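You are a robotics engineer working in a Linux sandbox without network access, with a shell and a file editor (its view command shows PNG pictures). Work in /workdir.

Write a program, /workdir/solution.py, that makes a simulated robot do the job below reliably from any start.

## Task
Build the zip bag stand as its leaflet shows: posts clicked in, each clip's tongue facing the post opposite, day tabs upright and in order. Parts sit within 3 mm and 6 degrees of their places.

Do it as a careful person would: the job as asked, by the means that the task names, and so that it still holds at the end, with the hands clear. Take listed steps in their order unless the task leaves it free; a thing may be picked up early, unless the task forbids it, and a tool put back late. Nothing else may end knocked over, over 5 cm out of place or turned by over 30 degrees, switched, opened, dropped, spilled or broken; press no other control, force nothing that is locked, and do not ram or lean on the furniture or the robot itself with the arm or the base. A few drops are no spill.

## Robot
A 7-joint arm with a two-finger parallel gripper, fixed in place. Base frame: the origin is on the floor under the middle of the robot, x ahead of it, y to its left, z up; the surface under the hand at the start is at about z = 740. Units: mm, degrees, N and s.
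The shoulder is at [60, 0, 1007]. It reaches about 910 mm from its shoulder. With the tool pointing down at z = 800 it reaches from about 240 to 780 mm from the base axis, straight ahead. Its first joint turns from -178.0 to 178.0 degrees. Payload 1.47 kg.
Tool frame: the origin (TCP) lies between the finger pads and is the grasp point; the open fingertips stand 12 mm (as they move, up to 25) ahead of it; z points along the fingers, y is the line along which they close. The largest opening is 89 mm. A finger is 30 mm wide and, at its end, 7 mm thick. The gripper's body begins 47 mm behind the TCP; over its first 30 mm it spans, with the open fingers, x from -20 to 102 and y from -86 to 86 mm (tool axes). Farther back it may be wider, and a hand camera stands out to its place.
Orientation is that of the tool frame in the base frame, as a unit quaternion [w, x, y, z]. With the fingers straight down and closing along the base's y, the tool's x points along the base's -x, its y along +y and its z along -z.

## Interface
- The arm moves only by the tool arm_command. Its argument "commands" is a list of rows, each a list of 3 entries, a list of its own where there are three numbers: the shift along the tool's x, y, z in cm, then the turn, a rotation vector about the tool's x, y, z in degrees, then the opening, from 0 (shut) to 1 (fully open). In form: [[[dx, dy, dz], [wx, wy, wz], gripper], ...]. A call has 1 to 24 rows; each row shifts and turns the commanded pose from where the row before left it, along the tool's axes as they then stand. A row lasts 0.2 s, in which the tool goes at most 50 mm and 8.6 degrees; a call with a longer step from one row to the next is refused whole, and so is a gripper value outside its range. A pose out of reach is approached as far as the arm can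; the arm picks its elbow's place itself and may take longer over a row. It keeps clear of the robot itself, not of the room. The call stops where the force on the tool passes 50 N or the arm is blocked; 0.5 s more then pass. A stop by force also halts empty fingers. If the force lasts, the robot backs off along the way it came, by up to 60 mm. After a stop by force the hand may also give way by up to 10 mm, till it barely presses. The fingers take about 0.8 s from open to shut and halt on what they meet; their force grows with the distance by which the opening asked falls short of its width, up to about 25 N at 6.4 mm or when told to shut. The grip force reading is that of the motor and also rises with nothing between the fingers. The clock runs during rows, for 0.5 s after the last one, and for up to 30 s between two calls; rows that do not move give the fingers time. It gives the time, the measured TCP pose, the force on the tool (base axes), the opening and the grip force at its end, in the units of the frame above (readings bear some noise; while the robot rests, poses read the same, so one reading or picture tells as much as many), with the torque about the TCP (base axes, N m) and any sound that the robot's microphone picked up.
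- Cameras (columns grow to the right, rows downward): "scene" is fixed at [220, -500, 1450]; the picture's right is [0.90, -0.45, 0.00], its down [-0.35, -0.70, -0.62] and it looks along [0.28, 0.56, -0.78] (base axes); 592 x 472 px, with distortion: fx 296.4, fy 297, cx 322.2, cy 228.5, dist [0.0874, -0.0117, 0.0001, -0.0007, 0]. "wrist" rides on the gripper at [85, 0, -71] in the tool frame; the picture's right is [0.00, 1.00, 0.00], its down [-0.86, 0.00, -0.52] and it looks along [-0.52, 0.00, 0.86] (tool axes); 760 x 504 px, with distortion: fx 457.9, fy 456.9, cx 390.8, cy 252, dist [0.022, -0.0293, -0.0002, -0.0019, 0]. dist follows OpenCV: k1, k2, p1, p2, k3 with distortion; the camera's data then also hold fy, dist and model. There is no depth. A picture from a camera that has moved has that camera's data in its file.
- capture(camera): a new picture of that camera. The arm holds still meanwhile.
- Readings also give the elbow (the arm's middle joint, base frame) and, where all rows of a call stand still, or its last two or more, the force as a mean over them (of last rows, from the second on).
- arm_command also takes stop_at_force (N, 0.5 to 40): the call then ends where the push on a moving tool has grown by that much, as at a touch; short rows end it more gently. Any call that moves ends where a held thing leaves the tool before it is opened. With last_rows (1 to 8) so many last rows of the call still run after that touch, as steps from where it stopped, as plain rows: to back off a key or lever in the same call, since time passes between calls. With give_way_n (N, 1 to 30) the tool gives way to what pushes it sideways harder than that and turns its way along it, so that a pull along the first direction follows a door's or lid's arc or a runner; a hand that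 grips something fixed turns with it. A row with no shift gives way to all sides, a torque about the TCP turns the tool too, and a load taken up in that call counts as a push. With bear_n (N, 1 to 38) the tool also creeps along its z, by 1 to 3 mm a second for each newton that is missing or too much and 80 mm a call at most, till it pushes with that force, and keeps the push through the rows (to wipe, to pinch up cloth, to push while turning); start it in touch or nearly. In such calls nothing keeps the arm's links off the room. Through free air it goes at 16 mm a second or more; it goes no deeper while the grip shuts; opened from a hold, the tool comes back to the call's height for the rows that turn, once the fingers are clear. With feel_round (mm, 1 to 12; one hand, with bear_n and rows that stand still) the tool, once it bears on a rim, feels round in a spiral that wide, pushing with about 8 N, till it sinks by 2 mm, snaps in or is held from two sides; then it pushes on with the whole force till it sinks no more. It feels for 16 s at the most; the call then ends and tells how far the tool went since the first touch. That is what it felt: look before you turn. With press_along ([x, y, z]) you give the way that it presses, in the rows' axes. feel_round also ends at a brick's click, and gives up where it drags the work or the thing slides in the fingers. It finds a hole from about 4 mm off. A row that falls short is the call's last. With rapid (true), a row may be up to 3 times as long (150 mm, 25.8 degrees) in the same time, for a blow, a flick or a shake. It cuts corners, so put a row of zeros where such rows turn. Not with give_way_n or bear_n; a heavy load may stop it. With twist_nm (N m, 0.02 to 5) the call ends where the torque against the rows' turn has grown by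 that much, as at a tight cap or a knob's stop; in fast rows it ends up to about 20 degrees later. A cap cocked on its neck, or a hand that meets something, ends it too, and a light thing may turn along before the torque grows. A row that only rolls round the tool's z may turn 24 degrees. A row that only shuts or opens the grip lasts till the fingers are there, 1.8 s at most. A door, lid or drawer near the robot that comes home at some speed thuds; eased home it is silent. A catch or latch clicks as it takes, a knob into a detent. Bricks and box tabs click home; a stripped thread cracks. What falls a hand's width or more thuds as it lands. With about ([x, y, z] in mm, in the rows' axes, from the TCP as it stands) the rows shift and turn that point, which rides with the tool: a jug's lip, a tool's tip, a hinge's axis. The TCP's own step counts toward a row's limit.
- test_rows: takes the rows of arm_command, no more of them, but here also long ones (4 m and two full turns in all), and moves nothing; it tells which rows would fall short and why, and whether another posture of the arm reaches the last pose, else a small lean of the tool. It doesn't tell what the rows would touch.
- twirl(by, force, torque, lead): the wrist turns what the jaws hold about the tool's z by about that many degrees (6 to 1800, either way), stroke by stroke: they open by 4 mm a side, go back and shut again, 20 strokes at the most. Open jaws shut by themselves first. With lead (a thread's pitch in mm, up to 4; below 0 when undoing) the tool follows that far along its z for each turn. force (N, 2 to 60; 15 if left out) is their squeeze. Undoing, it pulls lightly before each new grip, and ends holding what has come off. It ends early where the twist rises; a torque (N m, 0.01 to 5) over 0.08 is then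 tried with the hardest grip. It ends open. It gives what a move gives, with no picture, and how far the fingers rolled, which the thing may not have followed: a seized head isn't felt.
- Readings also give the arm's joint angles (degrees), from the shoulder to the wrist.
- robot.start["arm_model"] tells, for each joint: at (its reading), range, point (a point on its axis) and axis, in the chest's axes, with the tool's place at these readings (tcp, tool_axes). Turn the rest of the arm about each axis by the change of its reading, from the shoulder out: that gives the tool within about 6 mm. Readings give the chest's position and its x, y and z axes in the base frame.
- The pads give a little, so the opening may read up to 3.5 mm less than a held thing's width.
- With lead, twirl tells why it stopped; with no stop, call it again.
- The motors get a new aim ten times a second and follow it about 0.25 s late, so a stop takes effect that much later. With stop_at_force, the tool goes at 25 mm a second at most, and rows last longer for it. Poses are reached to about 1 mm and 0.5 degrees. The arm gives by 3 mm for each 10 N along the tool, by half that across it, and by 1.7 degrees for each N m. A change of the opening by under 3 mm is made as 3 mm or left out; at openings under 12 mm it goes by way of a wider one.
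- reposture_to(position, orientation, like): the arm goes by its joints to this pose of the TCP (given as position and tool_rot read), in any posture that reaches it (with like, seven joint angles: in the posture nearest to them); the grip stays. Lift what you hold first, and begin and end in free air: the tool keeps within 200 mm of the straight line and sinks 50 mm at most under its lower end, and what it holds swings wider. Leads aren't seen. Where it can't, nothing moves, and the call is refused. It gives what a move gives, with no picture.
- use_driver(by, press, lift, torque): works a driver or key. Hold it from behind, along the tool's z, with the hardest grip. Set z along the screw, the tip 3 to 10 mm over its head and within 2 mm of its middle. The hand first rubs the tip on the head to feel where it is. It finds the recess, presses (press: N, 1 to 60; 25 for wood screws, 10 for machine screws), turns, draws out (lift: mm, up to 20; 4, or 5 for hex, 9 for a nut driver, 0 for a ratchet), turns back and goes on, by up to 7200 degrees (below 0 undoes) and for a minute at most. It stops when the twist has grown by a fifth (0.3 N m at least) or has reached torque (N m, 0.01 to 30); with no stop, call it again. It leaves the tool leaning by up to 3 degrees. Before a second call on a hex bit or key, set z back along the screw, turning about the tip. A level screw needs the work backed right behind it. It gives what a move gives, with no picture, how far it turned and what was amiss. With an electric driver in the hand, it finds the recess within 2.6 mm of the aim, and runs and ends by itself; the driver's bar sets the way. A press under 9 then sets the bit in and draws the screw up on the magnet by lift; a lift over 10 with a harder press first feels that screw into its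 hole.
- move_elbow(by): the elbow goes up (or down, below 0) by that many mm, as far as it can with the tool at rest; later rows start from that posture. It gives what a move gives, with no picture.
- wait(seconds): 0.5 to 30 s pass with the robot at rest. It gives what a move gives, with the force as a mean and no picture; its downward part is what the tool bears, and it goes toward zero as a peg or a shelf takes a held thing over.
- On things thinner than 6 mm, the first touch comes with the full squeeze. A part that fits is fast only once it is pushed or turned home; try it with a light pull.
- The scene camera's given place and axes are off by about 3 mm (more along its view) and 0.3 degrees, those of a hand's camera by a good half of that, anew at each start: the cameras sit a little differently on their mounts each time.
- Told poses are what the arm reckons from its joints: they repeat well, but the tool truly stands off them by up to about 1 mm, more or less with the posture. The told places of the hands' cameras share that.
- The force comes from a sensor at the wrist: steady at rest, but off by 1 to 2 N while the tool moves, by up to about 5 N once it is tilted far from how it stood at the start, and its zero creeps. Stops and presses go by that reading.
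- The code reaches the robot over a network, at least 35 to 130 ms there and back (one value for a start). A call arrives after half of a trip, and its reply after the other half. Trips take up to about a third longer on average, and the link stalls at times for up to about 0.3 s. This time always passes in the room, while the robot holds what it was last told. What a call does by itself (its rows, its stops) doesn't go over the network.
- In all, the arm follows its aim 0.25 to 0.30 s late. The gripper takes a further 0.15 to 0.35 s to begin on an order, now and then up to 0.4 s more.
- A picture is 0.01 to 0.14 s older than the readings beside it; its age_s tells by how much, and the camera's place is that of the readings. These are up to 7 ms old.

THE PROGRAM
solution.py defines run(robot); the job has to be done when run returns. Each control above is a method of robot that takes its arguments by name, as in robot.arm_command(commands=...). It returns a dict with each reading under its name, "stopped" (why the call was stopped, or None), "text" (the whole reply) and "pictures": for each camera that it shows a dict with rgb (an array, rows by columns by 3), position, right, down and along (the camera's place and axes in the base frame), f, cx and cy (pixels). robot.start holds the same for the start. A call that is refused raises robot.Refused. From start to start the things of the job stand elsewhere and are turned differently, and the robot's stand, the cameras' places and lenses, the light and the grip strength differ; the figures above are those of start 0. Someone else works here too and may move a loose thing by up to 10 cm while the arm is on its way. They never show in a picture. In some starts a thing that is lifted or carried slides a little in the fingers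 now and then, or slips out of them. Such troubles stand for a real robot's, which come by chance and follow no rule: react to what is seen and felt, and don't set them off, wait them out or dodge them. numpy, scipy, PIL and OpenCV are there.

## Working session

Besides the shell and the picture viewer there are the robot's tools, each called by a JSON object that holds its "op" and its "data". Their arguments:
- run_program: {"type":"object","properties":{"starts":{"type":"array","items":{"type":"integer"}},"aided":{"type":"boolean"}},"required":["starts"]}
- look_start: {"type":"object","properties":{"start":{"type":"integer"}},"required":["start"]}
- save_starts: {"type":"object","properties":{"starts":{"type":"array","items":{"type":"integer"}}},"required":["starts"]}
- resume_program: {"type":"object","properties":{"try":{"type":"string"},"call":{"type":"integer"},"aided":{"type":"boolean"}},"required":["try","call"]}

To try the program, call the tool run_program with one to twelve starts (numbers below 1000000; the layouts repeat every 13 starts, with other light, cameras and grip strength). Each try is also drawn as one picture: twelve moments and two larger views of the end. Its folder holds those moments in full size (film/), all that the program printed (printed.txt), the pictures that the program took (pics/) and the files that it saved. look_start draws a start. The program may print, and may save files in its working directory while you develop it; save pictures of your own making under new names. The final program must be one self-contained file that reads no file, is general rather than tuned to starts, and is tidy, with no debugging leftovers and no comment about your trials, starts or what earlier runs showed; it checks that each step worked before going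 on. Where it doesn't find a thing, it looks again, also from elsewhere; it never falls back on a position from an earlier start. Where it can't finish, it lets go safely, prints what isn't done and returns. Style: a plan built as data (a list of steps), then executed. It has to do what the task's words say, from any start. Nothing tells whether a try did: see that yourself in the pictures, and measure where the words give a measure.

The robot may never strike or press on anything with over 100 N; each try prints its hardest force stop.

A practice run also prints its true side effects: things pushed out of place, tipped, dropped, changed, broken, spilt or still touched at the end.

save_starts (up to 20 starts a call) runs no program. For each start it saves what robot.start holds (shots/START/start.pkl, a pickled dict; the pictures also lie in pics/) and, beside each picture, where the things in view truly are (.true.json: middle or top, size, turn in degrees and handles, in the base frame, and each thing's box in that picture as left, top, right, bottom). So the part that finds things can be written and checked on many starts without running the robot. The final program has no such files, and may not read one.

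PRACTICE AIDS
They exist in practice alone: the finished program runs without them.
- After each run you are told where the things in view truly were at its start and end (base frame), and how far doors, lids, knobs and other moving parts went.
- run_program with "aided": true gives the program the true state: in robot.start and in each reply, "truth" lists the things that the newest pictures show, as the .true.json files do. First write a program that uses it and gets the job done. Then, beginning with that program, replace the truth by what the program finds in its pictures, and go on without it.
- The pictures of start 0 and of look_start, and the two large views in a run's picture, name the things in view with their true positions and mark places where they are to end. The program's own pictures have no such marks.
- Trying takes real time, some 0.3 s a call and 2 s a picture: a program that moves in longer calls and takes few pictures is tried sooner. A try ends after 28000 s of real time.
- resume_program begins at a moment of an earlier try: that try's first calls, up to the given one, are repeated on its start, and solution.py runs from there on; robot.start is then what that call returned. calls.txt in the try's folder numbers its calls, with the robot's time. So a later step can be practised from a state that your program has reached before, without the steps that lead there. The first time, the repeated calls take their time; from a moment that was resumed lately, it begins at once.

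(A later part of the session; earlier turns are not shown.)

```bash
cd /workdir; cat src/10_geometry.py src/20_hand.py src/50_arm.py
```

```text
"""Builds the zip bag stand as its leaflet shows.

The hand camera surveys the table. The kit's parts are found by fitting their shapes to the
pictures' edges, and all else becomes a cloud of obstacle points. Each step of PLAN is then
done by picking a part, seating it under force guard and checking it in a new picture.
Lengths are in mm, angles in degrees, forces in N, and poses are 4 x 4 matrices.
"""
import itertools
from collections import Counter, namedtuple

import cv2
import numpy as np
from scipy import ndimage
from scipy.sparse import csgraph
from scipy.spatial import cKDTree
from scipy.spatial.transform import Rotation

TABLE = 740.0
X, Y, Z = np.eye(3)
SAME = np.eye(4)
inverse = np.linalg.inv


# ---------------------------------------------------------------- geometry

def unit(vectors):
    return vectors / np.maximum(np.linalg.norm(vectors, axis=-1, keepdims=True), 1e-9)


def dot(a, b):
    return (a * b).sum(-1)


def frame(position=(0, 0, 0), axes=np.eye(3)):
    position = np.asarray(position, float)
    pose = np.zeros(np.broadcast_shapes(position.shape[:-1], axes.shape[:-2]) + (4, 4))
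    pose[..., :3, :3], pose[..., :3, 3], pose[..., 3, 3] = axes, position, 1
    return pose


def rotation(axis, degrees):
    cross = np.cross(np.eye(3), unit(np.asarray(axis, float))[..., None, :])
    angle = np.radians(degrees)[..., None, None]
    return np.eye(3) + np.sin(angle) * cross + (1 - np.cos(angle)) * (cross @ cross)


def spin(axis, degrees):
    return frame(axes=rotation(axis, degrees))


def raised(pose, height):
    return frame(np.multiply.outer(height, Z)) @ pose


def twist(motion):
    """The pose reached by a shift (first three numbers) and a rotation vector (last three)."""
    return frame(motion[..., :3], rotation(motion[..., 3:], np.linalg.norm(motion[..., 3:], axis=-1)))


def moved(pose, motion, axes=np.eye(3)):
    """The pose shifted along the given axes and turned about them at its own origin."""
    pivot = frame(pose[:3, 3], axes)
    return pivot @ twist(motion) @ inverse(pivot) @ pose


def turned(pose, vectors):
    return vectors @ np.swapaxes(pose[..., :3, :3], -1, -2)


def placed(pose, points):
    return turned(pose, points) + pose[..., None, :3, 3]


def apart(a, b):
    """The distance and the angle between poses."""
    cosine = ((a[..., :3, :3] * b[..., :3, :3]).sum((-1, -2)) - 1) / 2
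    return np.linalg.norm(a[..., :3, 3] - b[..., :3, 3], axis=-1), np.degrees(np.arccos(np.clip(cosine, -1, 1)))


def grid(*axes):
    return np.array(list(itertools.product(*axes)), float)


def spaced(low, high, step):
    """The middles of equal pieces of a span, each about one step long."""
    count = max(1, round((high - low) / step))
    return low + (np.arange(count) + 0.5) * (high - low) / count


# ---------------------------------------------------------------- shapes

FACES = np.array([[0, 1, 3, 2], [4, 6, 7, 5], [0, 4, 5, 1], [2, 3, 7, 6], [0, 2, 6, 4], [1, 5, 7, 3]])
NO_SOLIDS = np.zeros((0, 8, 3))


def block(x, y, z, at=(0, 0, 0), foot=None):
    """A box's corners. A span is a width or (low, high); foot is its width in x at the bottom."""
    corners = grid(*[(-span / 2, span / 2) if np.isscalar(span) else span for span in (x, y, z)])
    if foot:
        corners[::2, 0] = np.sign(corners[::2, 0]) * foot / 2
    return corners + at


def planes(solids):
    """The outward normals and the offsets of the blocks' faces."""
    faces = solids[:, FACES]
    normals = unit(np.cross(faces[:, :, 2] - faces[:, :, 0], faces[:, :, 3] - faces[:, :, 1]))
    return normals, dot(normals, faces[:, :, 0])


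def outside(points, solids):
    """How far points lie outside the nearest block; below zero they are inside."""
    normals, offsets = planes(solids)
    heights = points.reshape(-1, 3) @ normals.reshape(-1, 3).T - offsets.ravel()
    return heights.reshape(points.shape[:-1] + offsets.shape).max(-1).min(-1, initial=1e3)


def hidden(eye, points, solids):
    """Which points the blocks hide from the eye."""
    normals, offsets = planes(solids)
    rate = ((points - eye) @ normals.reshape(-1, 3).T).reshape((len(points),) + offsets.shape) + 1e-9
    along = (offsets - 0.1 - normals @ eye) / rate
    enter, leave = np.where(rate < 0, along, 0).max(-1), np.where(rate > 0, along, 1).min(-1)
    return (enter < leave).any(-1)


def surface(solids, step):
    """Points spread over the blocks' outer faces, and their normals."""
    points, normals = [], []
    for face, normal in zip(solids[:, FACES].reshape(-1, 4, 3), planes(solids)[0].reshape(-1, 3)):
        u, v = grid(*[np.linspace(0, 1, 2 + int(np.linalg.norm(face[k] - face[0]) / step)) for k in (1, 3)]).T
        points.append(np.stack([(1 - u) * (1 - v), u * (1 - v), u * v, (1 - u) * v], 1) @ face)
        normals.append(np.tile(normal, (len(u), 1)))
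    points, normals = np.vstack(points), np.vstack(normals)
    free = outside(points + 0.2 * normals, solids) > 0
    return points[free], normals[free]


class Shape:
    """A thing made of blocks, with its edges and colours as the camera should find them.

    holes are cut out of the solids, and the faces inside the dark blocks are darker than the rest.
    twins are the turns that leave the thing as it is, doubles those that leave it nearly so.
    rests are the turns in which it can lie on a level top; grips are the axes to grip it across, with its widths.
    seam tells that a line shows where the first block joins the others.
    """

    def __init__(self, name, tint, solids, holes=NO_SOLIDS, dark=NO_SOLIDS, twins=(), doubles=(), rests=(), grips=(),
                 seam=False):
        self.name, self.tint, self.grips, self.seam = name, tint, grips, seam
        self.solids, self.holes, self.dark = np.array(solids), np.array(holes), np.array(dark)
        self.twins, self.doubles = np.array([SAME, *twins]), np.array([SAME, *doubles])
        self.corners = self.solids.reshape(-1, 3)
        self.radius = np.linalg.norm(self.corners, axis=1).max()
        self.rests = [raised(rest, -placed(rest, self.corners)[:, 2].min()) for rest in rests or [SAME]]
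        self.skin = surface(self.solids, 3)[0]
        self.trace_edges()
        points, normals = surface(self.solids, max(3, self.radius / 25))
        inner = cKDTree(self.edges).query(points)[0] > 1.9
        self.patches, self.patch_normals = points[inner], normals[inner]
        self.patch_dark = outside(self.patches, np.vstack([self.holes, self.dark])) < 0.1

    def filled(self, points):
        return (outside(points, self.solids) < 0) & (outside(points, self.holes) > 0)

    def trace_edges(self):
        """Samples the outer creases, the rims of holes and the seam."""
        samples = []
        blocks = np.vstack([self.solids, self.holes])
        for index, (corners, normals) in enumerate(zip(blocks, planes(blocks)[0])):
            for a, b in itertools.combinations(range(6), 2):
                if a // 2 != b // 2:
                    start, end = corners[np.intersect1d(FACES[a], FACES[b])]
                    length = np.linalg.norm(end - start)
                    samples += [(start + s * unit(end - start), unit(end - start), normals[a], normals[b],
                                 np.full(3, index >= len(self.solids)))
                                for s in spaced(0, length, max(3, length / 20, self.radius / 40))]
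        points, tangents, first, second, rim = np.array(samples).transpose(1, 0, 2)
        around = points[:, None] + 0.2 * grid((-1, 1), (-1, 1)) @ np.stack([first, second], 1)
        count = self.filled(around).sum(1)
        border = (count == 2) & (outside(around[:, 0], self.solids[:1]) < 0) & self.seam
        keep = (count == 1) | border
        self.edges, self.tangents = points[keep], tangents[keep]
        self.sides, self.marked = np.stack([first, second], 1)[keep], (border | (rim[:, 0] > 0))[keep]


HALF_TURN = spin(Z, 180)
COLUMNS = (-115, 0, 115)
FAR, NEAR, FRONT = 60, -36, -68
SOCKETS, SLOTS = grid(COLUMNS, (FAR, NEAR), [0]), grid(COLUMNS, [FRONT], [0])
RINGS, RACK_SOCKETS, HOLDER_SLOTS = grid(COLUMNS, [0], [0]), grid((-29, 29), (-52, 0, 52), [0]), grid([0], (-38, 0, 38), [0])
MOUNTS = [block(31.8, 21.8, (18, 38), at) for at in SOCKETS] + [block(53.4, 11.8, (18, 30), at) for at in SLOTS]
POST_FOOT = block(22, 12, (-65, -45))
LETTERING = [block(31, 0.1, (1, 18), (0, y, 0)) for y in (-2.08, 2.08)]
TAB_LEANS = frame(-23 * Z) @ spin(X, np.array([-8, 8])) @ frame(23 * Z)

BASE = Shape("base", "wood", [block(340, 160, (0, 18))] + MOUNTS, dark=MOUNTS, doubles=[HALF_TURN])
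RACK = Shape("post rack", "grey", [block(100, 136, (0, 8))] + [block(30, 20, (8, 30), at) for at in RACK_SOCKETS],
             holes=[block(24, 14, (8, 30), at) for at in RACK_SOCKETS], twins=[HALF_TURN])
HOLDER = Shape("tab holder", "grey", [block(64, 104, (0, 6))] + [block(53, 11, (6, 20), at) for at in HOLDER_SLOTS],
               twins=[HALF_TURN])
POST = Shape("post", "white", [POST_FOOT, block(22, 12, (-45, 65)), block(30, 18, (-15, -9))], dark=[POST_FOOT],
             twins=[HALF_TURN], doubles=[spin(Y, 180)], rests=[spin(X, 92.3), SAME, spin(Y, 93.1)], grips=[(0, 22), (1, 12)],
             seam=True)
RAIL = Shape("rail", "grey", [block(33.6, 23.6, 14, at) for at in RINGS] + [block(81.4, 14, 14, (x, 0, 0)) for x in (-57.5, 57.5)],
             holes=[block(24.6, 14.6, 14, at) for at in RINGS], twins=[HALF_TURN, spin(X, 180), spin(Y, 180)],
             rests=[SAME, spin(X, 90)], grips=[(1, 14), (1, 23.6), (2, 14)])
CLIP = Shape("clip", "green", [block(28.7, 26.6, (9.5, 13.5)), block(28.7, (-5.4, 13.3), (-13.5, 9.5)),
                               block(28, (-13.3, -8.4), (-11.5, 9.5), foot=16.5)],
             holes=[block(23.5, 13.5, (-13.5, 9.5), (0, 3.95, 0))],
             doubles=[frame(axes=axes) for axes in Rotation.create_group("O").as_matrix() if np.trace(axes) < 2.9],
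             rests=[SAME, spin(X, 180), spin(X, 90), spin(X, -90), spin(Y, 90), spin(Y, -90)], grips=[(0, 28.7), (1, 26.6), (2, 27)],
             seam=True)
TABS = MON, TUE, WED = [
    Shape(f"{day} tab", tint, [block(45, 4, 46)], dark=LETTERING, twins=[HALF_TURN], doubles=TAB_LEANS,
          rests=[SAME, spin(X, -90)], grips=[(0, 45), (1, 4), (2, 46)])
    for day, tint in (("MON", "yellow"), ("TUE", "red"), ("WED", "blue"))]


# ---------------------------------------------------------------- the hand

WIDEST = 88.8
CAMERA = frame((85, 0, -71), np.array([[0, 1, 0], [-0.8566, 0, -0.5161], [-0.5161, 0, 0.8566]]).T)


def fingertip(width):
    """How far the fingertips stand ahead of the TCP at an opening."""
    return np.sqrt(55 ** 2 - (width / 2 - 9) ** 2) - 30


def fingers(width):
    """The fingers and their links as blocks in the tool frame."""
    sections = [(30, 0, 7, -8, 0), (30, 0, 14.5, -41, -6.5), (34, 1, 21, -55, -39), (34, 1, 36, -72, -52)]
    return np.array([block(across, sorted(side * (width / 2 + np.array([inner, outer]))), fingertip(width) + np.array([back, front]))
                     for across, inner, outer, back, front in sections for side in (-1, 1)])


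def hand(width):
    """The fingers, the gripper's body, its plug, the wrist and the camera with its stalk."""
    body = [block(40, max(100, width + 76), (-100, -47)), block(76, 104, (-153, -77)), block((-66, -34), 50, (-140, -86)),
            block(90, 90, (-295, -150)), block((30, 100), 18, (-118, -80)), placed(CAMERA, block(28, 28, (-28, 0)))]
    return np.vstack([fingers(width), body])


def balls(solids, largest=np.inf):
    """Spheres that fill the blocks: their centres and radii."""
    centres, radii = [], []
    for corners in solids:
        spans = corners[[4, 2, 1]] - corners[0]
        lengths = np.linalg.norm(spans, axis=1)
        radius = min(lengths.min() / 2, largest)
        steps = grid(*[np.linspace(radius, length - radius, 1 + int(np.ceil((length - 2.1 * radius) / (1.3 * radius))))
                       for length in lengths])
        centres.append(corners[0] + steps @ unit(spans))
        radii.append(np.full(len(steps), 1.12 * radius))
    return np.vstack(centres), np.concatenate(radii)


# ---------------------------------------------------------------- the arm

class Setback(Exception):
    """Something did not go as planned. The step may be tried again, after a new look around the place if one is given."""

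    def __init__(self, reason, place=None):
        super().__init__(reason)
        self.place = place


class NoWay(Setback):
    """The arm cannot get to a pose."""


def told_pose(reading):
    return frame(reading["position"], Rotation.from_quat(np.roll(reading["tool_rot"], -1)).as_matrix())


def angle_about(axis, start, end):
    return np.degrees(np.arctan2(np.cross(start, end) @ axis, dot(start, end) - (start @ axis) * (end @ axis)))


def two_turns(outer, inner, start, end, side):
    """The angles about two square axes that carry one vector into another; side picks one of two ways."""
    a, b = (end @ outer)[..., None], (start @ inner)[..., None]
    between = a * outer + b * inner + side[:, None] * np.sqrt(dot(end, end)[..., None] - a ** 2 - b ** 2 + 0j) * np.cross(outer, inner)
    between = np.where(between.imag == 0, between.real, np.nan)
    return angle_about(outer, between, end), angle_about(inner, start, between)


class Kinematics:
    """The arm's joints, from the model that the robot tells."""

    LINK_SHARES, LINK_RADII = np.linspace(0, 1, 6)[:, None], np.array([58.0, 58, 58, 64, 64, 64])

    def __init__(self, start):
        model = start["arm_model"]
        chest = frame(start["chest position"], np.array(start["chest axes"]).T)
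        self.zero, self.tool = np.array(model["at"]), told_pose(start)
        self.points, self.axes = placed(chest, np.array(model["point"])), unit(turned(chest, np.array(model["axis"])))
        self.shoulder, self.elbow, self.wrist = self.points[[1, 3, 5]]
        self.low, self.high = np.array(model["range"], float).T + [[4], [-4]]
        self.low[3], self.high[3], self.low[5], self.high[5] = 30, 166, -45, 135
        self.missed = []
        self.span = np.linalg.norm(placed(self.joint(3, self.low[3] - self.zero[3]), self.wrist[None]) - self.shoulder)

    def joint(self, index, change):
        axes = rotation(self.axes[index], change)
        return frame(self.points[index] - axes @ self.points[index], axes)

    def chain(self, postures):
        return list(itertools.accumulate((self.joint(k, postures[..., k] - self.zero[k]) for k in range(7)), np.matmul))

    def sway(self, posture):
        """How the tool shifts and turns, in its own axes, for a degree more in each joint."""
        chain = np.array(self.chain(posture))
        chain = inverse(chain[6] @ self.tool) @ chain
        points, axes = placed(chain, self.points[:, None])[:, 0], turned(chain, self.axes[:, None])[:, 0]
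        return np.hstack([np.radians(np.cross(points, axes)), axes]).T

    def forward(self, postures):
        """The tool's poses, and the centres of spheres along the forearm from wrist to elbow."""
        chain = self.chain(postures)
        wrist, elbow = placed(chain[5], self.wrist[None]), placed(chain[3], self.elbow[None])
        return chain[6] @ self.tool, wrist + self.LINK_SHARES * (elbow - wrist)

    def in_reach(self, poses):
        wrist = placed(inverse(self.tool), self.wrist[None])[0]
        shoulder = turned(np.swapaxes(poses, -1, -2), (self.shoulder - poses[..., :3, 3])[..., None, :])[..., 0, :]
        return np.hypot(np.hypot(shoulder[..., 0], shoulder[..., 1]) - np.hypot(*wrist[:2]), shoulder[..., 2] - wrist[2]) < self.span

    @np.errstate(invalid="ignore")
    def postures(self, pose):
        """The postures that reach a pose, in closed form for each whole degree of the last joint."""
        axes, last = self.axes, np.arange(self.low[6], self.high[6]) - self.zero[6]
        chain = pose @ inverse(self.tool) @ self.joint(6, -last)
        reach = placed(chain, self.wrist[None])[:, 0] - self.shoulder
        picks = grid(np.nonzero(np.linalg.norm(reach, axis=1) < self.span)[0], (-1, 1), (-1, 1)).reshape(-1, 3)
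        chain, reach, last = (values[picks[:, 0].astype(int)] for values in (chain[:, :3, :3], reach, last))
        fore, upper = self.wrist - self.elbow, self.shoulder - self.elbow
        bend = angle_about(axes[3], fore, upper)
        cosine = (fore @ fore + upper @ upper - dot(reach, reach)) / (2 * np.linalg.norm(fore) * np.linalg.norm(upper))
        elbow = bend - np.sign(bend) * np.degrees(np.arccos(cosine))
        bent = rotation(axes[3], elbow)
        wrist = two_turns(axes[4], axes[5], (reach[:, None] @ chain)[:, 0], fore - upper @ bent, picks[:, 1])
        rest = chain @ np.swapaxes(bent @ rotation(axes[4], wrist[0]) @ rotation(axes[5], wrist[1]), 1, 2)
        shoulder = two_turns(axes[0], axes[1], axes[2], rest @ axes[2], picks[:, 2])
        roll = np.swapaxes(rotation(axes[0], shoulder[0]) @ rotation(axes[1], shoulder[1]), 1, 2) @ rest
        changes = np.stack([*shoulder, angle_about(axes[2], axes[3], roll @ axes[3]), elbow, *wrist, last], 1)
        postures = (changes + self.zero + 180) % 360 - 180
        return postures[((postures >= self.low) & (postures <= self.high)).all(1)]

    def strain(self, postures):
        """How awkward postures are: near the joints' limits, rolled, missed before, or with the elbow ill placed."""
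        margins = np.minimum(postures - self.low, self.high - postures)
        elbow = self.forward(postures)[1][:, -1]
        return (np.maximum(0, 1 - margins / 18) ** 2 @ [3, 3, 3, 2, 3, 2, 3] + np.abs(postures[:, [2, 4]]).sum(1) / 250
                + sum(2 * (np.abs(postures - missed).max(1) < 20) for missed in self.missed[-6:])
                + np.maximum(0, 1250 - elbow[:, 2]) / 150 + 50 * (elbow[:, 2] < 1000) + np.maximum(0, 10 - elbow[:, 0]) / 25
                + np.maximum(0, 210 - np.linalg.norm(elbow[:, :2] - MAST, axis=1)) / 25)

    def column(self, pose, lift, obstacles, near):
        """The best posture at a height over a pose from which the tool can go straight down to it, and its cost."""
        upper, lower = self.postures(raised(pose, lift)), self.postures(pose)
        if len(upper) and len(lower):
            steps, nearest = cKDTree(lower).query(upper)
            costs = (self.strain(upper) + self.strain(lower)[nearest]) / 2 + (steps / 50) ** 2 + np.abs(upper - near).max(1) / 300
            for index in np.argsort(costs)[:60:4]:
                links = self.forward(np.array([upper[index], lower[nearest[index]]]))[1]
                if costs[index] < 12 and obstacles.room(links, self.LINK_RADII, 12).min() >= 12:
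                    return upper[index], costs[index]
        return None, np.inf


class Arm:
    """Moves the robot, and keeps track of the pose that it was last told to hold."""

    HOME = np.array([430.0, 0.0])

    def __init__(self, robot):
        self.robot, self.reading, self.kinematics = robot, robot.start, Kinematics(robot.start)
        self.errors = np.zeros(13)
        self.told_aim, self.opening = told_pose(self.reading), min(self.width, WIDEST)

    def error(self, posture):
        """How the tool truly stands, seen from its told pose."""
        return twist(self.kinematics.sway(posture) @ self.errors[:7])

    @property
    def pose(self):
        return told_pose(self.reading) @ self.error(self.joints)

    @property
    def aim(self):
        return self.told_aim @ self.error(self.joints)

    @property
    def joints(self):
        return np.array(self.reading["joint angles"], float)

    @property
    def width(self):
        return self.reading["width"]

    def view(self, held=NO_SOLIDS):
        """Takes a picture. Later moves count from the camera's told place, which takes the arm's sag out of them."""
        picture = self.robot.capture(camera="wrist")["pictures"]["wrist"]
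        view = View(picture, np.vstack([fingers(self.width), held]), self.kinematics.sway(self.joints), self.errors)
        self.told_aim = view.told
        return view

    def grip(self, width):
        self.opening = float(np.clip(width, 0, WIDEST))
        self.reading = self.robot.arm_command(commands=[[[0, 0, 0], [0, 0, 0], self.opening / WIDEST]])

    def glide(self, target, stride=40, **guard):
        """Goes straight to a pose by strides. Returns the sounds heard; a stop leaves the aim where the tool got to."""
        start, target = self.told_aim, target @ inverse(self.error(self.joints))
        way = target[:3, 3] - start[:3, 3]
        turn = Rotation.from_matrix(start[:3, :3].T @ target[:3, :3]).as_rotvec(degrees=True)
        count = int(max(np.linalg.norm(way) / stride, np.linalg.norm(turn) / 7)) + 1
        rows = [[(way @ start[:3, :3] @ rotation(turn, np.linalg.norm(turn) * k / count) / count / 10).tolist(),
                 (turn / count).tolist(), self.opening / WIDEST] for k in range(count)]
        rows += [] if guard else [[[0, 0, 0], [0, 0, 0], self.opening / WIDEST]]
        self.told_aim, heard = target, ""
        for first in range(0, len(rows), 24):
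            self.reading = self.robot.arm_command(commands=rows[first:first + 24], **guard)
            heard += str(self.reading.get("heard", ""))
            if self.reading["stopped"]:
                here = told_pose(self.reading)
                share = (here[:3, 3] - start[:3, 3]) @ way / max(way @ way, 1e-9)
                self.told_aim = frame(start[:3, 3] + share * way, target[:3, :3]) if guard else here
                break
        return heard

    def reach(self, target, stride=40):
        """Glides to a pose in free air and tells whether the tool got there."""
        for _ in range(2):
            self.glide(target, stride)
            distance, angle = apart(self.pose, target)
            if self.reading["stopped"] or (distance < 2.5 and angle < 1.5):
                return not self.reading["stopped"]
            self.told_aim = told_pose(self.reading)
        return False

    def feel(self, target, force=4, stride=3):
        """Glides slowly towards a pose till something pushes back, and tells how far short of it the tool is."""
        self.glide(target, stride, stop_at_force=force)
        return apart(self.pose, target)[0]

    def feel_round(self, radius, force):
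        """Bears down on a rim and feels round in a spiral till the tool sinks."""
        self.reading = self.robot.arm_command(commands=[[[0, 0, 0], [0, 0, 0], self.opening / WIDEST]], bear_n=force,
                                              feel_round=radius, press_along=(-self.told_aim[2, :3]).tolist())
        self.told_aim = frame(self.reading["position"], self.told_aim[:3, :3])

    def relax(self, lift=0.3):
        """Takes the strain off the tool where it stands."""
        self.glide(raised(self.pose, lift))

    def room(self, postures, body, obstacles):
        """How much room the hand's spheres and the forearm have in each posture."""
        poses, links = self.kinematics.forward(postures)
        return obstacles.room(np.concatenate([placed(poses, body[0]), links], -2), np.r_[body[1], Kinematics.LINK_RADII], 30)

    def clear_way(self, start, end, body, obstacles, margin):
        """Whether the straight way between two postures keeps a margin; near its ends it may be as close as they are."""
        poses, links = self.kinematics.forward(np.linspace(start, end, 9))
        length = np.linalg.norm(np.diff(np.concatenate([placed(poses, body[0]), links], 1), axis=0), axis=2).max(1).sum()
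        count = int(length / 12) + 3
        room, growth = self.room(np.linspace(start, end, count), body, obstacles), 0.1 * np.linspace(0, length, count) - 3
        return (room >= np.minimum(margin, np.minimum(room[0] + growth, room[-1] + growth[::-1]))).all()

    def waypoints(self, posture, body, obstacles):
        """Postures with room to spare above a posture and towards the middle of the workspace."""
        pose = self.kinematics.forward(posture)[0]
        inward = np.r_[unit(self.HOME - pose[:2, 3]), 0]
        for up, back in ((60, 0), (130, 0), (10, 60), (50, 50), (30, 140), (120, 110), (220, 60), (200, 220)):
            options = self.kinematics.postures(frame(up * Z + back * inward) @ pose)
            if len(options):
                option = options[(np.linalg.norm(options - posture, axis=1) + 10 * self.kinematics.strain(options)).argmin()]
                if self.room(option, body, obstacles) > 16:
                    yield option

    def route(self, goal, body, obstacles):
        """The shortest chain of postures from here to the goal whose legs are all clear, by the widest margin that serves."""
        start = self.joints
        if self.clear_way(start, goal, body, obstacles, 28):
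            return [goal]
        nodes = [node for near in (start, goal, (start + goal) / 2) for node in self.waypoints(near, body, obstacles)]
        nodes = np.array([start, goal] + nodes)
        for margin in (28, 16, 8):
            lengths = np.linalg.norm((nodes[:, None] - nodes) * [1.5, 2, 1, 1.5, 0.7, 1, 0.4], axis=2) + 15
            checked = set()
            while (previous := csgraph.dijkstra(lengths, indices=0, return_predecessors=True)[1])[1] >= 0:
                path = [1]
                while path[0] != 0:
                    path.insert(0, previous[path[0]])
                for leg in zip(path, path[1:]):
                    if leg not in checked and not self.clear_way(*nodes[list(leg)], body, obstacles, margin):
                        lengths[leg] = lengths[leg[::-1]] = 0
                        break
                    checked.add(leg)
                else:
                    return list(nodes[path[1:]])
        raise NoWay("there is no clear way")

    def follow(self, start, end):
        """Goes from one posture to another by the joints, and tells whether it got there.

        The way is halved where the tool would swing wide, sink or sway, or where the robot refuses it.
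        """
        poses = self.kinematics.forward(np.linspace(start, end, 13))[0]
        places, pointing = poses[:, :3, 3], poses[:, :3, 2]
        swing = np.linalg.norm(places - np.linspace(places[0], places[-1], 13), axis=1).max()
        sway = np.ptp(np.degrees(np.arccos(np.clip(pointing @ pointing[[0, -1]].T, -1, 1))).sum(1))
        short = np.abs(end - start).max() < 12
        if short or (swing < 110 and sway < 14 and places[:, 2].min() > places[[0, -1], 2].min() - 25):
            jumped = self.jump(poses[-1], end)
            if jumped or short:
                return (jumped or self.reach(poses[-1], 15)) and np.abs(self.joints - end).max() < 25
        return self.follow(start, (start + end) / 2) and self.follow((start + end) / 2, end)

    def jump(self, target, posture):
        """Has the robot go to a pose by its joints, and tells whether it agreed to."""
        target = target @ inverse(self.error(posture))
        quaternion = np.roll(Rotation.from_matrix(target[:3, :3]).as_quat(), 1)
        try:
            self.reading = self.robot.reposture_to(position=target[:3, 3].tolist(), orientation=quaternion.tolist(),
                                                   like=posture.tolist())
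        except self.robot.Refused:
            return False
        self.told_aim = told_pose(self.reading) if self.reading["stopped"] else target
        if self.reading["stopped"]:
            raise Setback(self.reading["stopped"], self.pose[:3, 3])
        return True

    def travel(self, pose, lift, body, obstacles):
        """Goes by the joints and around the obstacles to a height over a pose, from where it can go straight down."""
        for _ in range(4):
            posture, _ = self.kinematics.column(pose, lift, obstacles, self.joints)
            if posture is None:
                raise NoWay("the place is out of reach")
            path = [self.joints] + self.route(posture, body, obstacles)
            if all(self.follow(*leg) for leg in zip(path, path[1:])):
                return
            if self.reading["stopped"]:
                raise Setback(self.reading["stopped"], self.pose[:3, 3])
            self.kinematics.missed.append(posture)
        raise NoWay("the arm finds no way there")
```

```bash
cd /workdir; cat src/60_grasp.py src/40_world.py
```

```text
# ---------------------------------------------------------------- grasps

HOVER, CLEARING = 70, 100
COSTLIEST = 40
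DEPTHS = (5, 7.5, 10, 14, 21, 34, 48)
MISFITS = sorted(itertools.product((0, -15, 15, -30, 30, -42, 42), (0, -7, 7, -14, 14)), key=lambda misfit: abs(misfit[0]) + 2 * abs(misfit[1]))
Grasp = namedtuple("Grasp", "thing pick hold goal width opening cost")


def lies_flat(shape, pose):
    """Whether a part lies so low that the fingertips have to touch what it lies on."""
    return shape in TABS and abs(pose[2, 1]) > 0.99


def holds(shape, pose, axis, width, fineness):
    """The tool's poses, in a part's frame, at which the pads hold the part across one of its axes.

    The part lies at the given pose. The middles of the pads' contacts and the holds' costs come with them.
    """
    closing, flat = np.eye(3)[axis], lies_flat(shape, pose)
    upward = np.abs(pose[2, :3]).argmax()
    down = -np.eye(3)[upward] * np.sign(pose[2, upward])
    level = frame(axes=np.array([np.cross(closing, down), closing, down]).T)
    solids, skin = placed(inverse(level), shape.solids), placed(inverse(level), shape.skin)
    face = grid(spaced(skin[:, 0].min(), skin[:, 0].max(), 1.5), [0], spaced(skin[:, 2].min(), skin[:, 2].max(), 1.5))
    face = face[(outside(face + (width / 2 - 0.3) * Y, solids) < 0) & (outside(face + (width / 2 + 0.3) * Y, solids) > 0)]
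    offsets = np.linspace(face[:, 0].min() - 8, face[:, 0].max() + 8, 16 * fineness + 1)
    tilt, offset, depth = grid(np.linspace(-75, 75, 10 * fineness + 1), offsets, DEPTHS).T

    def tool():
        height = face[:, 2].min() + depth - 15 * np.abs(np.sin(np.radians(tilt)))
        return frame(np.c_[offset, 0 * offset, height]) @ spin(Y, tilt) @ frame(-fingertip(width) * Z)

    lowest = placed(pose @ level @ tool(), fingers(width)[:2].reshape(-1, 3))[..., 2].min(1)
    ground = max(TABLE, placed(pose, shape.corners)[:, 2].min()) + (0 if flat else 1.5)
    depth = depth - np.maximum(0, ground - lowest) / abs(pose[2, upward])
    tilt, offset, depth = np.unique(np.round(np.c_[tilt, offset, depth], 2), axis=0).T
    tools = tool()

    def between_pads(points, margin):
        x, _, z = np.moveaxis(np.float32(placed(inverse(tools), points)), -1, 0)
        return (np.abs(x) < 15 + margin) & (z < fingertip(width) + margin) & (z > fingertip(width) - 36 - 4 * margin)

    touched = between_pads(face, 0)
    area = 1.5 ** 2 * touched.sum(1)
    contacts = touched @ face / np.maximum(1, touched.sum(1, keepdims=True))
    needed = 12 if flat else 70
    usable = (area > needed) & ~between_pads(skin[np.abs(skin[:, 1]) > width / 2 + 0.5], 3).any(1)
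    lever = np.linalg.norm(contacts, axis=1) / (shape.radius + 15)
    costs = (1.85 * needed / (area + 1)) ** 2 + 2 * lever ** 2 + 1.5 * ((axis, width) != shape.grips[0])
    tools, contacts, costs = level @ tools[usable], placed(level, contacts[usable]), costs[usable]
    tools, contacts, costs = np.vstack([tools, tools @ HALF_TURN]), np.vstack([contacts, contacts]), np.r_[costs, costs]
    costs += (62 / np.linalg.norm(((tools @ CAMERA)[:, :3, 3] - contacts)[:, :2], axis=1)) ** 4
    centres, radii = balls(hand(width)[8:])
    free = Obstacles(shape.skin, -np.inf).gap(placed(tools, centres), radii, 4) >= 4
    return tools[free], contacts[free], costs[free]


def lean(tools):
    """What it costs that the fingers do not point straight down."""
    return (np.degrees(np.arccos(np.clip(-tools[..., 2, 2], -1, 1))) / 55) ** 4


def looks_down(tools):
    """Whether the hand camera shows what lies under the tool."""
    return (tools @ CAMERA)[..., 2, 2] < -0.47


def crowding(tools, width, *obstacles):
    """What it costs that the hand has little room; infinite where it has none. The fingers' ends need less than the rest."""
    (tips, tip_radii), (rest, rest_radii) = balls(hand(width)[:4]), balls(hand(width)[4:])
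    room = np.min([some.gap(placed(tools, tips), tip_radii, 6) for some in obstacles], axis=0)
    room = np.minimum(room, obstacles[0].room(placed(tools, rest), rest_radii, 12) / 2)
    return np.where(room > 0.3, ((6 - room) / 3) ** 2, np.inf)


def discredit(tools, failures, vicinity):
    """What it costs that a pose has failed before, or another in its vicinity."""
    return sum(4 * ((distance < 15) & (angle < 20)) + 1.5 * (distance < vicinity)
               for distance, angle in (apart(tools, failure) for failure in failures))


def way_up_is_free(tool, width, lift, obstacles):
    centres, radii = balls(hand(width))
    return obstacles.gap(placed(raised(tool, np.arange(6.0, lift + 6, 6)), centres), radii, 1).min() > 0.2


def placings(tools, width, goals, obstacles, kinematics):
    """For the holds that can set a part at one of the goal poses: the hold's index, the goal and the cost."""
    hold, goal = np.int32(grid(range(len(tools)), range(len(goals))).reshape(-1, 2)).T
    puts = goals[goal] @ tools[hold]
    costs = np.where((puts[:, 2, 2] < -0.2) & kinematics.in_reach(raised(puts, CLEARING)), lean(puts), np.inf)
    costs += 5 * ~looks_down(puts)
    costs[placed(puts, fingers(width)[:2].reshape(-1, 3))[..., 2].min(1, initial=np.inf) < TABLE + 1] = np.inf
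    for opening in (width + 10, width):
        some = np.isfinite(costs)
        costs[some] += crowding(puts[some], opening, obstacles) / 2
    some = np.isfinite(costs)
    return hold[some], goals[goal[some]], costs[some]


def plan_grasp(thing, goals, world, arm, limit=COSTLIEST, fineness=1):
    """The cheapest grasp, under the limit, that takes a part from where it lies to one of the goal poses."""
    shape, pose, kinematics, best = thing.shape, thing.pose, arm.kinematics, None
    others, own = world.obstacles([thing]), Obstacles(placed(pose, shape.skin), TABLE)
    centres, radii = balls(shape.solids)
    free = others.tree.query(placed(pose, centres))[0] > radii + 2
    for axis, width in shape.grips:
        if abs(pose[2, axis]) > 0.5:
            continue
        tools, contacts, hold_costs = holds(shape, pose, axis, width, fineness)
        hold, goal, put_costs = placings(tools, width, goals, others, kinematics)
        tools, pivots, costs = tools[hold], frame(placed(pose, contacts[hold])), hold_costs[hold] + put_costs
        if shape in TABS and pose[2, 2] > 0.9:
            costs += 3 * (goal[:, :3, 1] @ pose[:3, 1] < 0)
        for (skew, roll), gap in itertools.product(MISFITS, (7, 3)):
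            opening = width / np.cos(np.radians(skew)) + 36 * np.tan(np.radians(abs(skew))) + 14 * np.tan(np.radians(abs(roll))) + 2 * gap
            settled = pivots @ spin(Z, skew) @ spin(np.cross(pose[:3, axis], Z), roll) @ inverse(pivots) @ pose
            picks = settled @ tools
            tips = np.vstack([fingers(width)[:2], fingers(min(opening, WIDEST))[:2]]).reshape(-1, 3)
            rise = np.maximum(0, TABLE + (-0.2 if lies_flat(shape, pose) else 1.3) - placed(picks, tips)[..., 2].min(1, initial=np.inf))
            picks = raised(picks, rise)
            totals = costs + lean(picks) + rise / 3 + (abs(skew) / 15 + abs(roll) / 5 + 1.5 * bool(skew) + bool(roll))
            totals += discredit(picks, world.failed_grasps, shape.radius + 10)
            some = np.nonzero((totals < limit) & (rise < 6) & (opening < WIDEST) & kinematics.in_reach(raised(picks, HOVER)))[0]
            if skew or roll:
                some = some[others.gap(placed(settled[some], centres[free]), radii[free], 1) > 0]
            totals[some] += crowding(picks[some], opening, others, own)
            some = some[totals[some] < limit]
            totals[some] += crowding(picks[some], width, others) / 4
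            for index in some[np.argsort(totals[some])][:12]:
                put, total = goal[index] @ tools[index], totals[index]
                if total < limit and way_up_is_free(picks[index], opening, HOVER, others) and way_up_is_free(put, width + 10, CLEARING, others):
                    posture, strain = kinematics.column(picks[index], HOVER, others, arm.joints)
                    if total + strain < limit + 1:
                        total += strain + kinematics.column(put, CLEARING, others, posture)[1] - 2
                        if total < limit:
                            best = Grasp(thing, picks[index], inverse(settled[index]) @ picks[index], goal[index], width, opening, total)
                            limit = total - 0.2
    return best


def level_shifts(distances):
    return np.vstack([distance * rotation(Z, np.arange(0.0, 360, 30))[:, 0] for distance in distances])


def shifts_into_the_open(thing, world):
    """The level shifts that nothing bars a part from, and what it would cost to take it after each; the best first."""
    shape, pose, shifts = thing.shape, thing.pose, level_shifts((25, 50, 80, 120))
    others, (centres, radii) = world.obstacles([thing]), balls(thing.solids, 4)
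    gaps = world.obstacles([thing], hollow=True).gap(np.linspace(0 * shifts, shifts, 13)[:, :, None] + centres + 3 * Z, radii, 0.5)
    shifts = shifts[(gaps.min(0) > gaps[0] - 1) & (thing.place[0] + shifts[:, 0] > 340)]
    costs = np.full(len(shifts), float(COSTLIEST))
    for axis, width in shape.grips:
        if abs(pose[2, axis]) < 0.5:
            tools, _, hold_costs = holds(shape, pose, axis, width, 1)
            for index, shift in enumerate(shifts):
                picks = frame(shift) @ pose @ tools
                costs[index] = (hold_costs + lean(picks) + crowding(picks, width + 14, others)).min(initial=costs[index])
    costs -= np.linalg.norm(shifts, axis=1) / 50
    return sorted(zip(costs, shifts), key=lambda option: option[0])


def plan_drag(thing, world, arm):
    """How the shut fingers, pressed on a part's top, can draw it into the open: their first pose and their shift, or None."""
    shape, others, best, limit = thing.shape, world.obstacles([thing]), None, 2 * COSTLIEST
    tops = placed(thing.pose, shape.patches)[(turned(thing.pose, shape.patch_normals)[:, 2] > 0.7) & ~shape.patch_dark]
    if not len(tops):
        return None
    top, yaw, tilt, roll = grid(np.linspace(0, len(tops) - 1, 15), range(0, 360, 30), (0, -25, 25, -45, 45), (0, -20, 20)).T
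    tops, tips = tops[np.int32(top)], np.c_[-15 * np.sign(tilt), 7 * np.sign(roll), np.full(len(top), fingertip(0))]
    tools = frame(tops) @ spin(Z, yaw) @ spin(X, 180) @ spin(Y, tilt) @ spin(X, roll) @ frame(-tips)
    costs = (lean(tools) + np.abs(roll) / 20 + 3 * np.linalg.norm((tops - thing.place)[:, :2], axis=1) / shape.radius
             + crowding(raised(tools, 3), 0, others, Obstacles(placed(thing.pose, shape.skin), TABLE))
             + discredit(tools, world.failed_grasps, 0))
    some = np.argsort(costs)[:min(400, np.isfinite(costs).sum())]
    for gain, shift in shifts_into_the_open(thing, world)[:12]:
        ways = frame(np.linspace(0.2, 1, 5)[:, None, None] * shift + 3 * Z) @ tools[some]
        totals = gain + costs[some] + crowding(ways, 0, others).max(0, initial=0)
        for index in np.argsort(totals)[:10]:
            tool, total = tools[some[index]], totals[index]
            if total < limit and all(way_up_is_free(frame(end) @ tool, 0, HOVER, others) for end in (0 * shift, shift)):
                total += max(arm.kinematics.column(frame(end) @ tool, HOVER, others, arm.joints)[1] for end in (0 * shift, shift))
                if total < limit:
                    best, limit = (tool, shift), total - 1
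    return best


# ---------------------------------------------------------------- what is known of the table

KIT = {BASE: 1, RACK: 1, RAIL: 2, POST: 6, CLIP: 6, MON: 1, TUE: 1, WED: 1, HOLDER: 1}
USUAL_RESTS = {POST: [(0, 0), (1, 0), (1, 8), (2, 0)], **{tab: [(0, 6), (1, 0), (1, 18)] for tab in TABS}}
WORKSPACE = np.array([[200.0, -800.0], [1100.0, 700.0]])
MAST = np.array([-100.0, 170.0])
ROBOT_BODY = np.array([(x + radius * np.cos(a), y + radius * np.sin(a), z)
                       for x, y, radius, top in ((60, 0, 95, 1080), (*MAST, 70, 1560))
                       for a, z in grid(np.arange(0, 6.2, 0.2), range(740, top, 20))])


class Thing:
    """One of the kit's things. Once it is built in, seat is its pose in the base's frame."""

    def __init__(self, shape, pose):
        self.shape, self.pose, self.seat = shape, pose, None

    @property
    def place(self):
        return self.pose[:3, 3]

    @property
    def solids(self):
        return placed(self.pose, self.shape.solids)


class Assembly:
    """The base with the parts that are built in, as one shape to fit."""

    def __init__(self, parts):
        members = [(BASE, SAME)] + [(part.shape, part.seat) for part in parts]
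        for name, carry in (("solids", placed), ("edges", placed), ("tangents", turned), ("sides", turned)):
            setattr(self, name, np.vstack([carry(seat, getattr(shape, name)) for shape, seat in members]))
        self.marked = np.concatenate([shape.marked for shape, _ in members])


class Obstacles:
    """Points to keep clear of, above a floor."""

    def __init__(self, points, floor):
        self.tree, self.floor = cKDTree(points, balanced_tree=False, compact_nodes=False), floor

    def gap(self, centres, radii, enough):
        """The least gap between each set of spheres and the points, up to the gap that is enough."""
        gaps = np.full(centres.shape[:-1], float(enough))
        for radius in np.unique(radii):
            some = radii == radius
            gaps[..., some] = self.tree.query(centres[..., some, :], distance_upper_bound=radius + enough)[0] - radius
        return gaps.min(-1, initial=enough)

    def room(self, centres, radii, enough):
        """The same, with the floor counted in."""
        return np.minimum(self.gap(centres, radii, enough), (centres[..., 2] - radii).min(-1) - self.floor)


def within(points, area):
    return ((points[..., :2] >= area[0]) & (points[..., :2] <= area[1])).all(-1)


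def views_of(pose, views, count=8):
    framing = [view for view in views if view.frames(pose[:3, 3], 15)]
    return sorted(framing or views, key=lambda view: np.linalg.norm(view.eye - pose[:3, 3]))[:count]


def overlap(shape, pose, thing):
    """The share of a shape's surface that would lie within another thing."""
    return (outside(placed(inverse(thing.pose) @ pose, shape.skin[::5]), thing.shape.solids) < 0.7).mean()


class World:
    """The kit's things, the walls, and the edges of all other things: as clutter now, and as scenery at the first look."""

    def __init__(self):
        self.things, self.failed_grasps, self.floor = [], [], TABLE + 160
        self.clutter = self.scenery = self.walls = np.zeros((0, 3))

    def all(self, shape):
        return [thing for thing in self.things if thing.shape is shape]

    @property
    def base(self):
        return self.all(BASE)[0]

    @property
    def built(self):
        return [thing for thing in self.things if thing.seat is not None]

    def loose(self, shape):
        return [thing for thing in self.all(shape) if thing.seat is None]

    @property
    def lacking(self):
        return [shape for shape, count in KIT.items() if shape.grips and len(self.all(shape)) < count]

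    def lies_on_base(self, thing):
        skin = placed(inverse(self.base.pose) @ thing.pose, thing.shape.skin)
        return (outside(skin * [1, 1, 0] + Z, BASE.solids[:1]) < 0).any()

    def move_base(self, pose):
        self.base.pose = pose
        for part in self.built:
            part.pose = pose @ part.seat

    def solids(self, near, without=()):
        """The blocks of the things that might hide a pose from the camera."""
        return np.vstack([NO_SOLIDS] + [thing.solids for thing in self.things if thing not in without
                                        and np.linalg.norm(thing.place - near[:3, 3]) < thing.shape.radius + 170])

    def obstacles(self, without=(), hollow=False):
        """All that stands in the way. The room beneath the clutter's edges counts as filled, unless it is to be hollow."""
        skins = [placed(thing.pose, thing.shape.skin) for thing in self.things if thing not in without]
        tops = np.unique(np.round(self.clutter / [4, 4, 12]), axis=0) * [4, 4, 12]
        beneath = np.unique(np.vstack([tops - depth * Z for depth in range(12, 300, 12)]), axis=0)
        beneath = beneath[(beneath[:, 2] > TABLE) & (not hollow)]
        return Obstacles(np.vstack([ROBOT_BODY, self.walls, self.clutter, beneath, *skins]), self.floor)

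    def map_walls(self, views):
        """Fences the table off where the green wall or the unseen begins, and wider at the height of sills."""
        sheet = Sheet(views, TABLE, WORKSPACE, step=5)
        greenness = (sheet.rgb[..., 1] - sheet.rgb[..., ::2].max(2)) / (sheet.rgb.mean(2) + 5)
        green = ndimage.binary_opening(greenness > np.median(greenness[sheet.weight > 0]) + 0.13, np.ones((3, 3)))
        patches, count = ndimage.label(green)
        wall = green & (np.bincount(patches.ravel(), minlength=count + 1)[patches] > 300)
        regions, _ = ndimage.label((sheet.weight > 0) & ~wall)
        table = ndimage.binary_fill_holes(regions == np.bincount(regions[regions > 0]).argmax())
        inset = ndimage.distance_transform_edt(table | (np.arange(table.shape[1]) < 24) & table[:, 24:25]) * sheet.step
        fence = []
        for distance, heights in ((0, range(740, 980, 20)), (40, range(980, 1400, 20))):
            rows, columns = np.nonzero((inset > distance) & (inset <= distance + sheet.step))
            fence += [np.c_[sheet.low + np.c_[columns, rows][::2] * sheet.step, np.full(len(rows), height)[::2]] for height in heights]
        self.walls = np.vstack(fence)

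    def recognise(self, shape, pose, views, without=(), spread=RESTING, loyalty=0.0):
        """Fits a shape near a pose, each way round that it might lie; the other ways must be better by the loyalty.

        Ways that tip the thing over must be better still, unless it may lie anyhow. The match's support
        is zero where the colours deny it.
        """
        views, others = views_of(pose, views), self.solids(pose, without)
        guesses = pose @ shape.doubles
        if shape is POST and abs(pose[2, 2]) < 0.1:
            guesses[1] = moved(pose, np.r_[0, 0, 0, 180 * Z])
        best = Match(pose, 0.0)
        for index, guess in enumerate(guesses):
            match = fit(shape, guess, views, others, spread)
            if match.support < 0.3 and index == 0:
                break
            tipped = spread is not ANYHOW and abs(guess[2, 2] - pose[2, 2]) > 0.5
            merit = match.support - loyalty * bool(index) - 0.1 * tipped
            if merit > max(0.4, best.support):
                share, dimness = colouring(shape, match.pose, views, others)
                merit -= 2 * np.nan_to_num(np.clip(dimness - 0.8, 0, 0.2)) * (shape is POST)
                if share > (0.3 if shape.tint in HUES else 0.6) and merit > best.support:
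                    best = Match(match.pose, merit)
        return best

    def admit(self, shape, poses, views, least=0.52, **manner):
        """Takes in the best of the poses that the views confirm, till the kit's number is reached."""
        matches = [self.recognise(shape, pose, views, **manner) for pose in poses]
        for match in sorted(matches, key=lambda match: -match.support):
            if match.support > (least if shape.grips else 0.42) and len(self.all(shape)) < KIT[shape]:
                if all(overlap(shape, match.pose, thing) < 0.3 for thing in self.all(shape)):
                    self.things.append(Thing(shape, match.pose))

    def find_base(self, views, area):
        """Finds the base anew, with all that is built on it."""
        poses = [thing.pose for thing in self.all(BASE)] + proposals(BASE, raised(SAME, TABLE), views, area, 4)
        assembly = Assembly(self.built)
        matches = [fit(assembly, pose @ turn, views_of(pose, views, 12), spread=LEVEL, reaches=(7, 4, 2.5, 2))
                   for pose in poses for turn in BASE.doubles]
        best = max(matches, key=lambda match: match.support, default=Match(SAME, 0))
        if best.support > 0.4:
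            self.things += [] if self.all(BASE) else [Thing(BASE, best.pose)]
            self.move_base(best.pose)
        return best.support > 0.4

    def find_parts(self, views, area, carried=None, least=0.52):
        """Replaces the loose things known in an area by those that the views show with the least support."""
        earlier = [thing for thing in self.things if thing.seat is None and thing.shape is not BASE
                   and thing is not carried and within(thing.place, area)]
        self.things = [thing for thing in self.things if thing not in earlier]
        wider = np.clip(area + [[-100], [100]], *WORKSPACE)
        for shape, count in KIT.items():
            self.admit(shape, [thing.pose for thing in earlier if thing.shape is shape], views, loyalty=0.08)
            for rest, height in USUAL_RESTS.get(shape, [(0, 0)]):
                if len(self.all(shape)) < count:
                    taken = np.vstack([NO_SOLIDS] + [thing.solids for thing in self.all(shape) if thing is not carried])
                    poses = proposals(shape, raised(shape.rests[rest], TABLE + height), views, wider, 2 * count + 4, taken)
                    self.admit(shape, poses, views, least)

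    def find_clutter(self, cloud, area, carried=None):
        """Replaces the clutter known in an area by what an edge cloud shows."""
        cloud = cloud[within(cloud, area) & (cloud[:, 2] > TABLE + 8)]
        cloud = self.foreign(np.vstack([self.clutter[~within(self.clutter, area)], cloud]), carried)
        self.clutter = cloud[cKDTree(cloud).query_ball_point(cloud, 12, return_length=True) >= 14]
        self.floor = TABLE

    def unexplained(self, cloud):
        """The points above the table that belong neither to the kit's known things nor to the scenery."""
        cloud = cloud[cloud[:, 2] > TABLE + 2]
        cloud = cloud[cKDTree(self.scenery).query(cloud, distance_upper_bound=7)[0] > 6]
        return cloud[outside(cloud, np.vstack([thing.solids for thing in self.things])) > 2]

    def suspects(self, cloud, views):
        """The places at which most unexplained points gather that stand out well and have the tint of a lacking part."""
        cloud = self.unexplained(cloud)
        cloud = cloud[outside(cloud - 4 * Z, np.vstack([thing.solids for thing in self.things])) > 2]
        if len(cloud):
            cloud = cloud[sum(tint_share(cloud, shape.tint, views) for shape in self.lacking) * np.ones(len(cloud)) > 0.6]
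        while len(cloud):
            crowd = cloud[max(cKDTree(cloud).query_ball_point(cloud, 30), key=len)]
            if len(crowd) < 8:
                break
            yield crowd.mean(0)
            cloud = cloud[np.linalg.norm(cloud - crowd.mean(0), axis=1) > 70]

    def find_stray(self, views, place, doubted=None):
        """Seeks the parts that are lacking around a place, however they may lie; a doubted part is sought anew."""
        self.things = [thing for thing in self.things if thing is not doubted]
        cloud = self.unexplained(edge_cloud(views))
        for shape in self.lacking:
            near = cloud[np.linalg.norm(cloud - place, axis=1) < 1.6 * shape.radius + 20]
            poses = [doubted.pose] if doubted and doubted.shape is shape else []
            self.admit(shape, poses + (strays(shape, near, 4) if len(near) > 20 else []), views, spread=ANYHOW)
            for tab in self.all(shape) if shape in TABS else []:
                self.read_lettering(tab, views)
        self.clutter = self.foreign(self.clutter)

    def read_lettering(self, tab, views):
        """Turns a tab's pose about its face till the lettering lies where the views show it."""
        poses, others = tab.pose @ spin(Y, np.arange(0.0, 360, 90)), self.solids(tab.pose, [tab])
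        dimness = np.nan_to_num([colouring(tab.shape, pose, views, others)[1] for pose in poses], nan=1)
        tab.pose = poses[(dimness - 0.08 * poses[:, 2, 2]).argmin()]

    def foreign(self, points, carried=None):
        """The points that belong to none of the kit's things."""
        for thing in self.things:
            if thing is not carried and len(points):
                skin = placed(thing.pose, thing.shape.skin)
                distances, nearest = cKDTree(skin[:, :2]).query(points[:, :2], distance_upper_bound=7)
                points = points[(distances > 6) | ((points[:, 2] > skin[:, 2].max() + 9) & (thing.shape is not BASE))]
        return points
```

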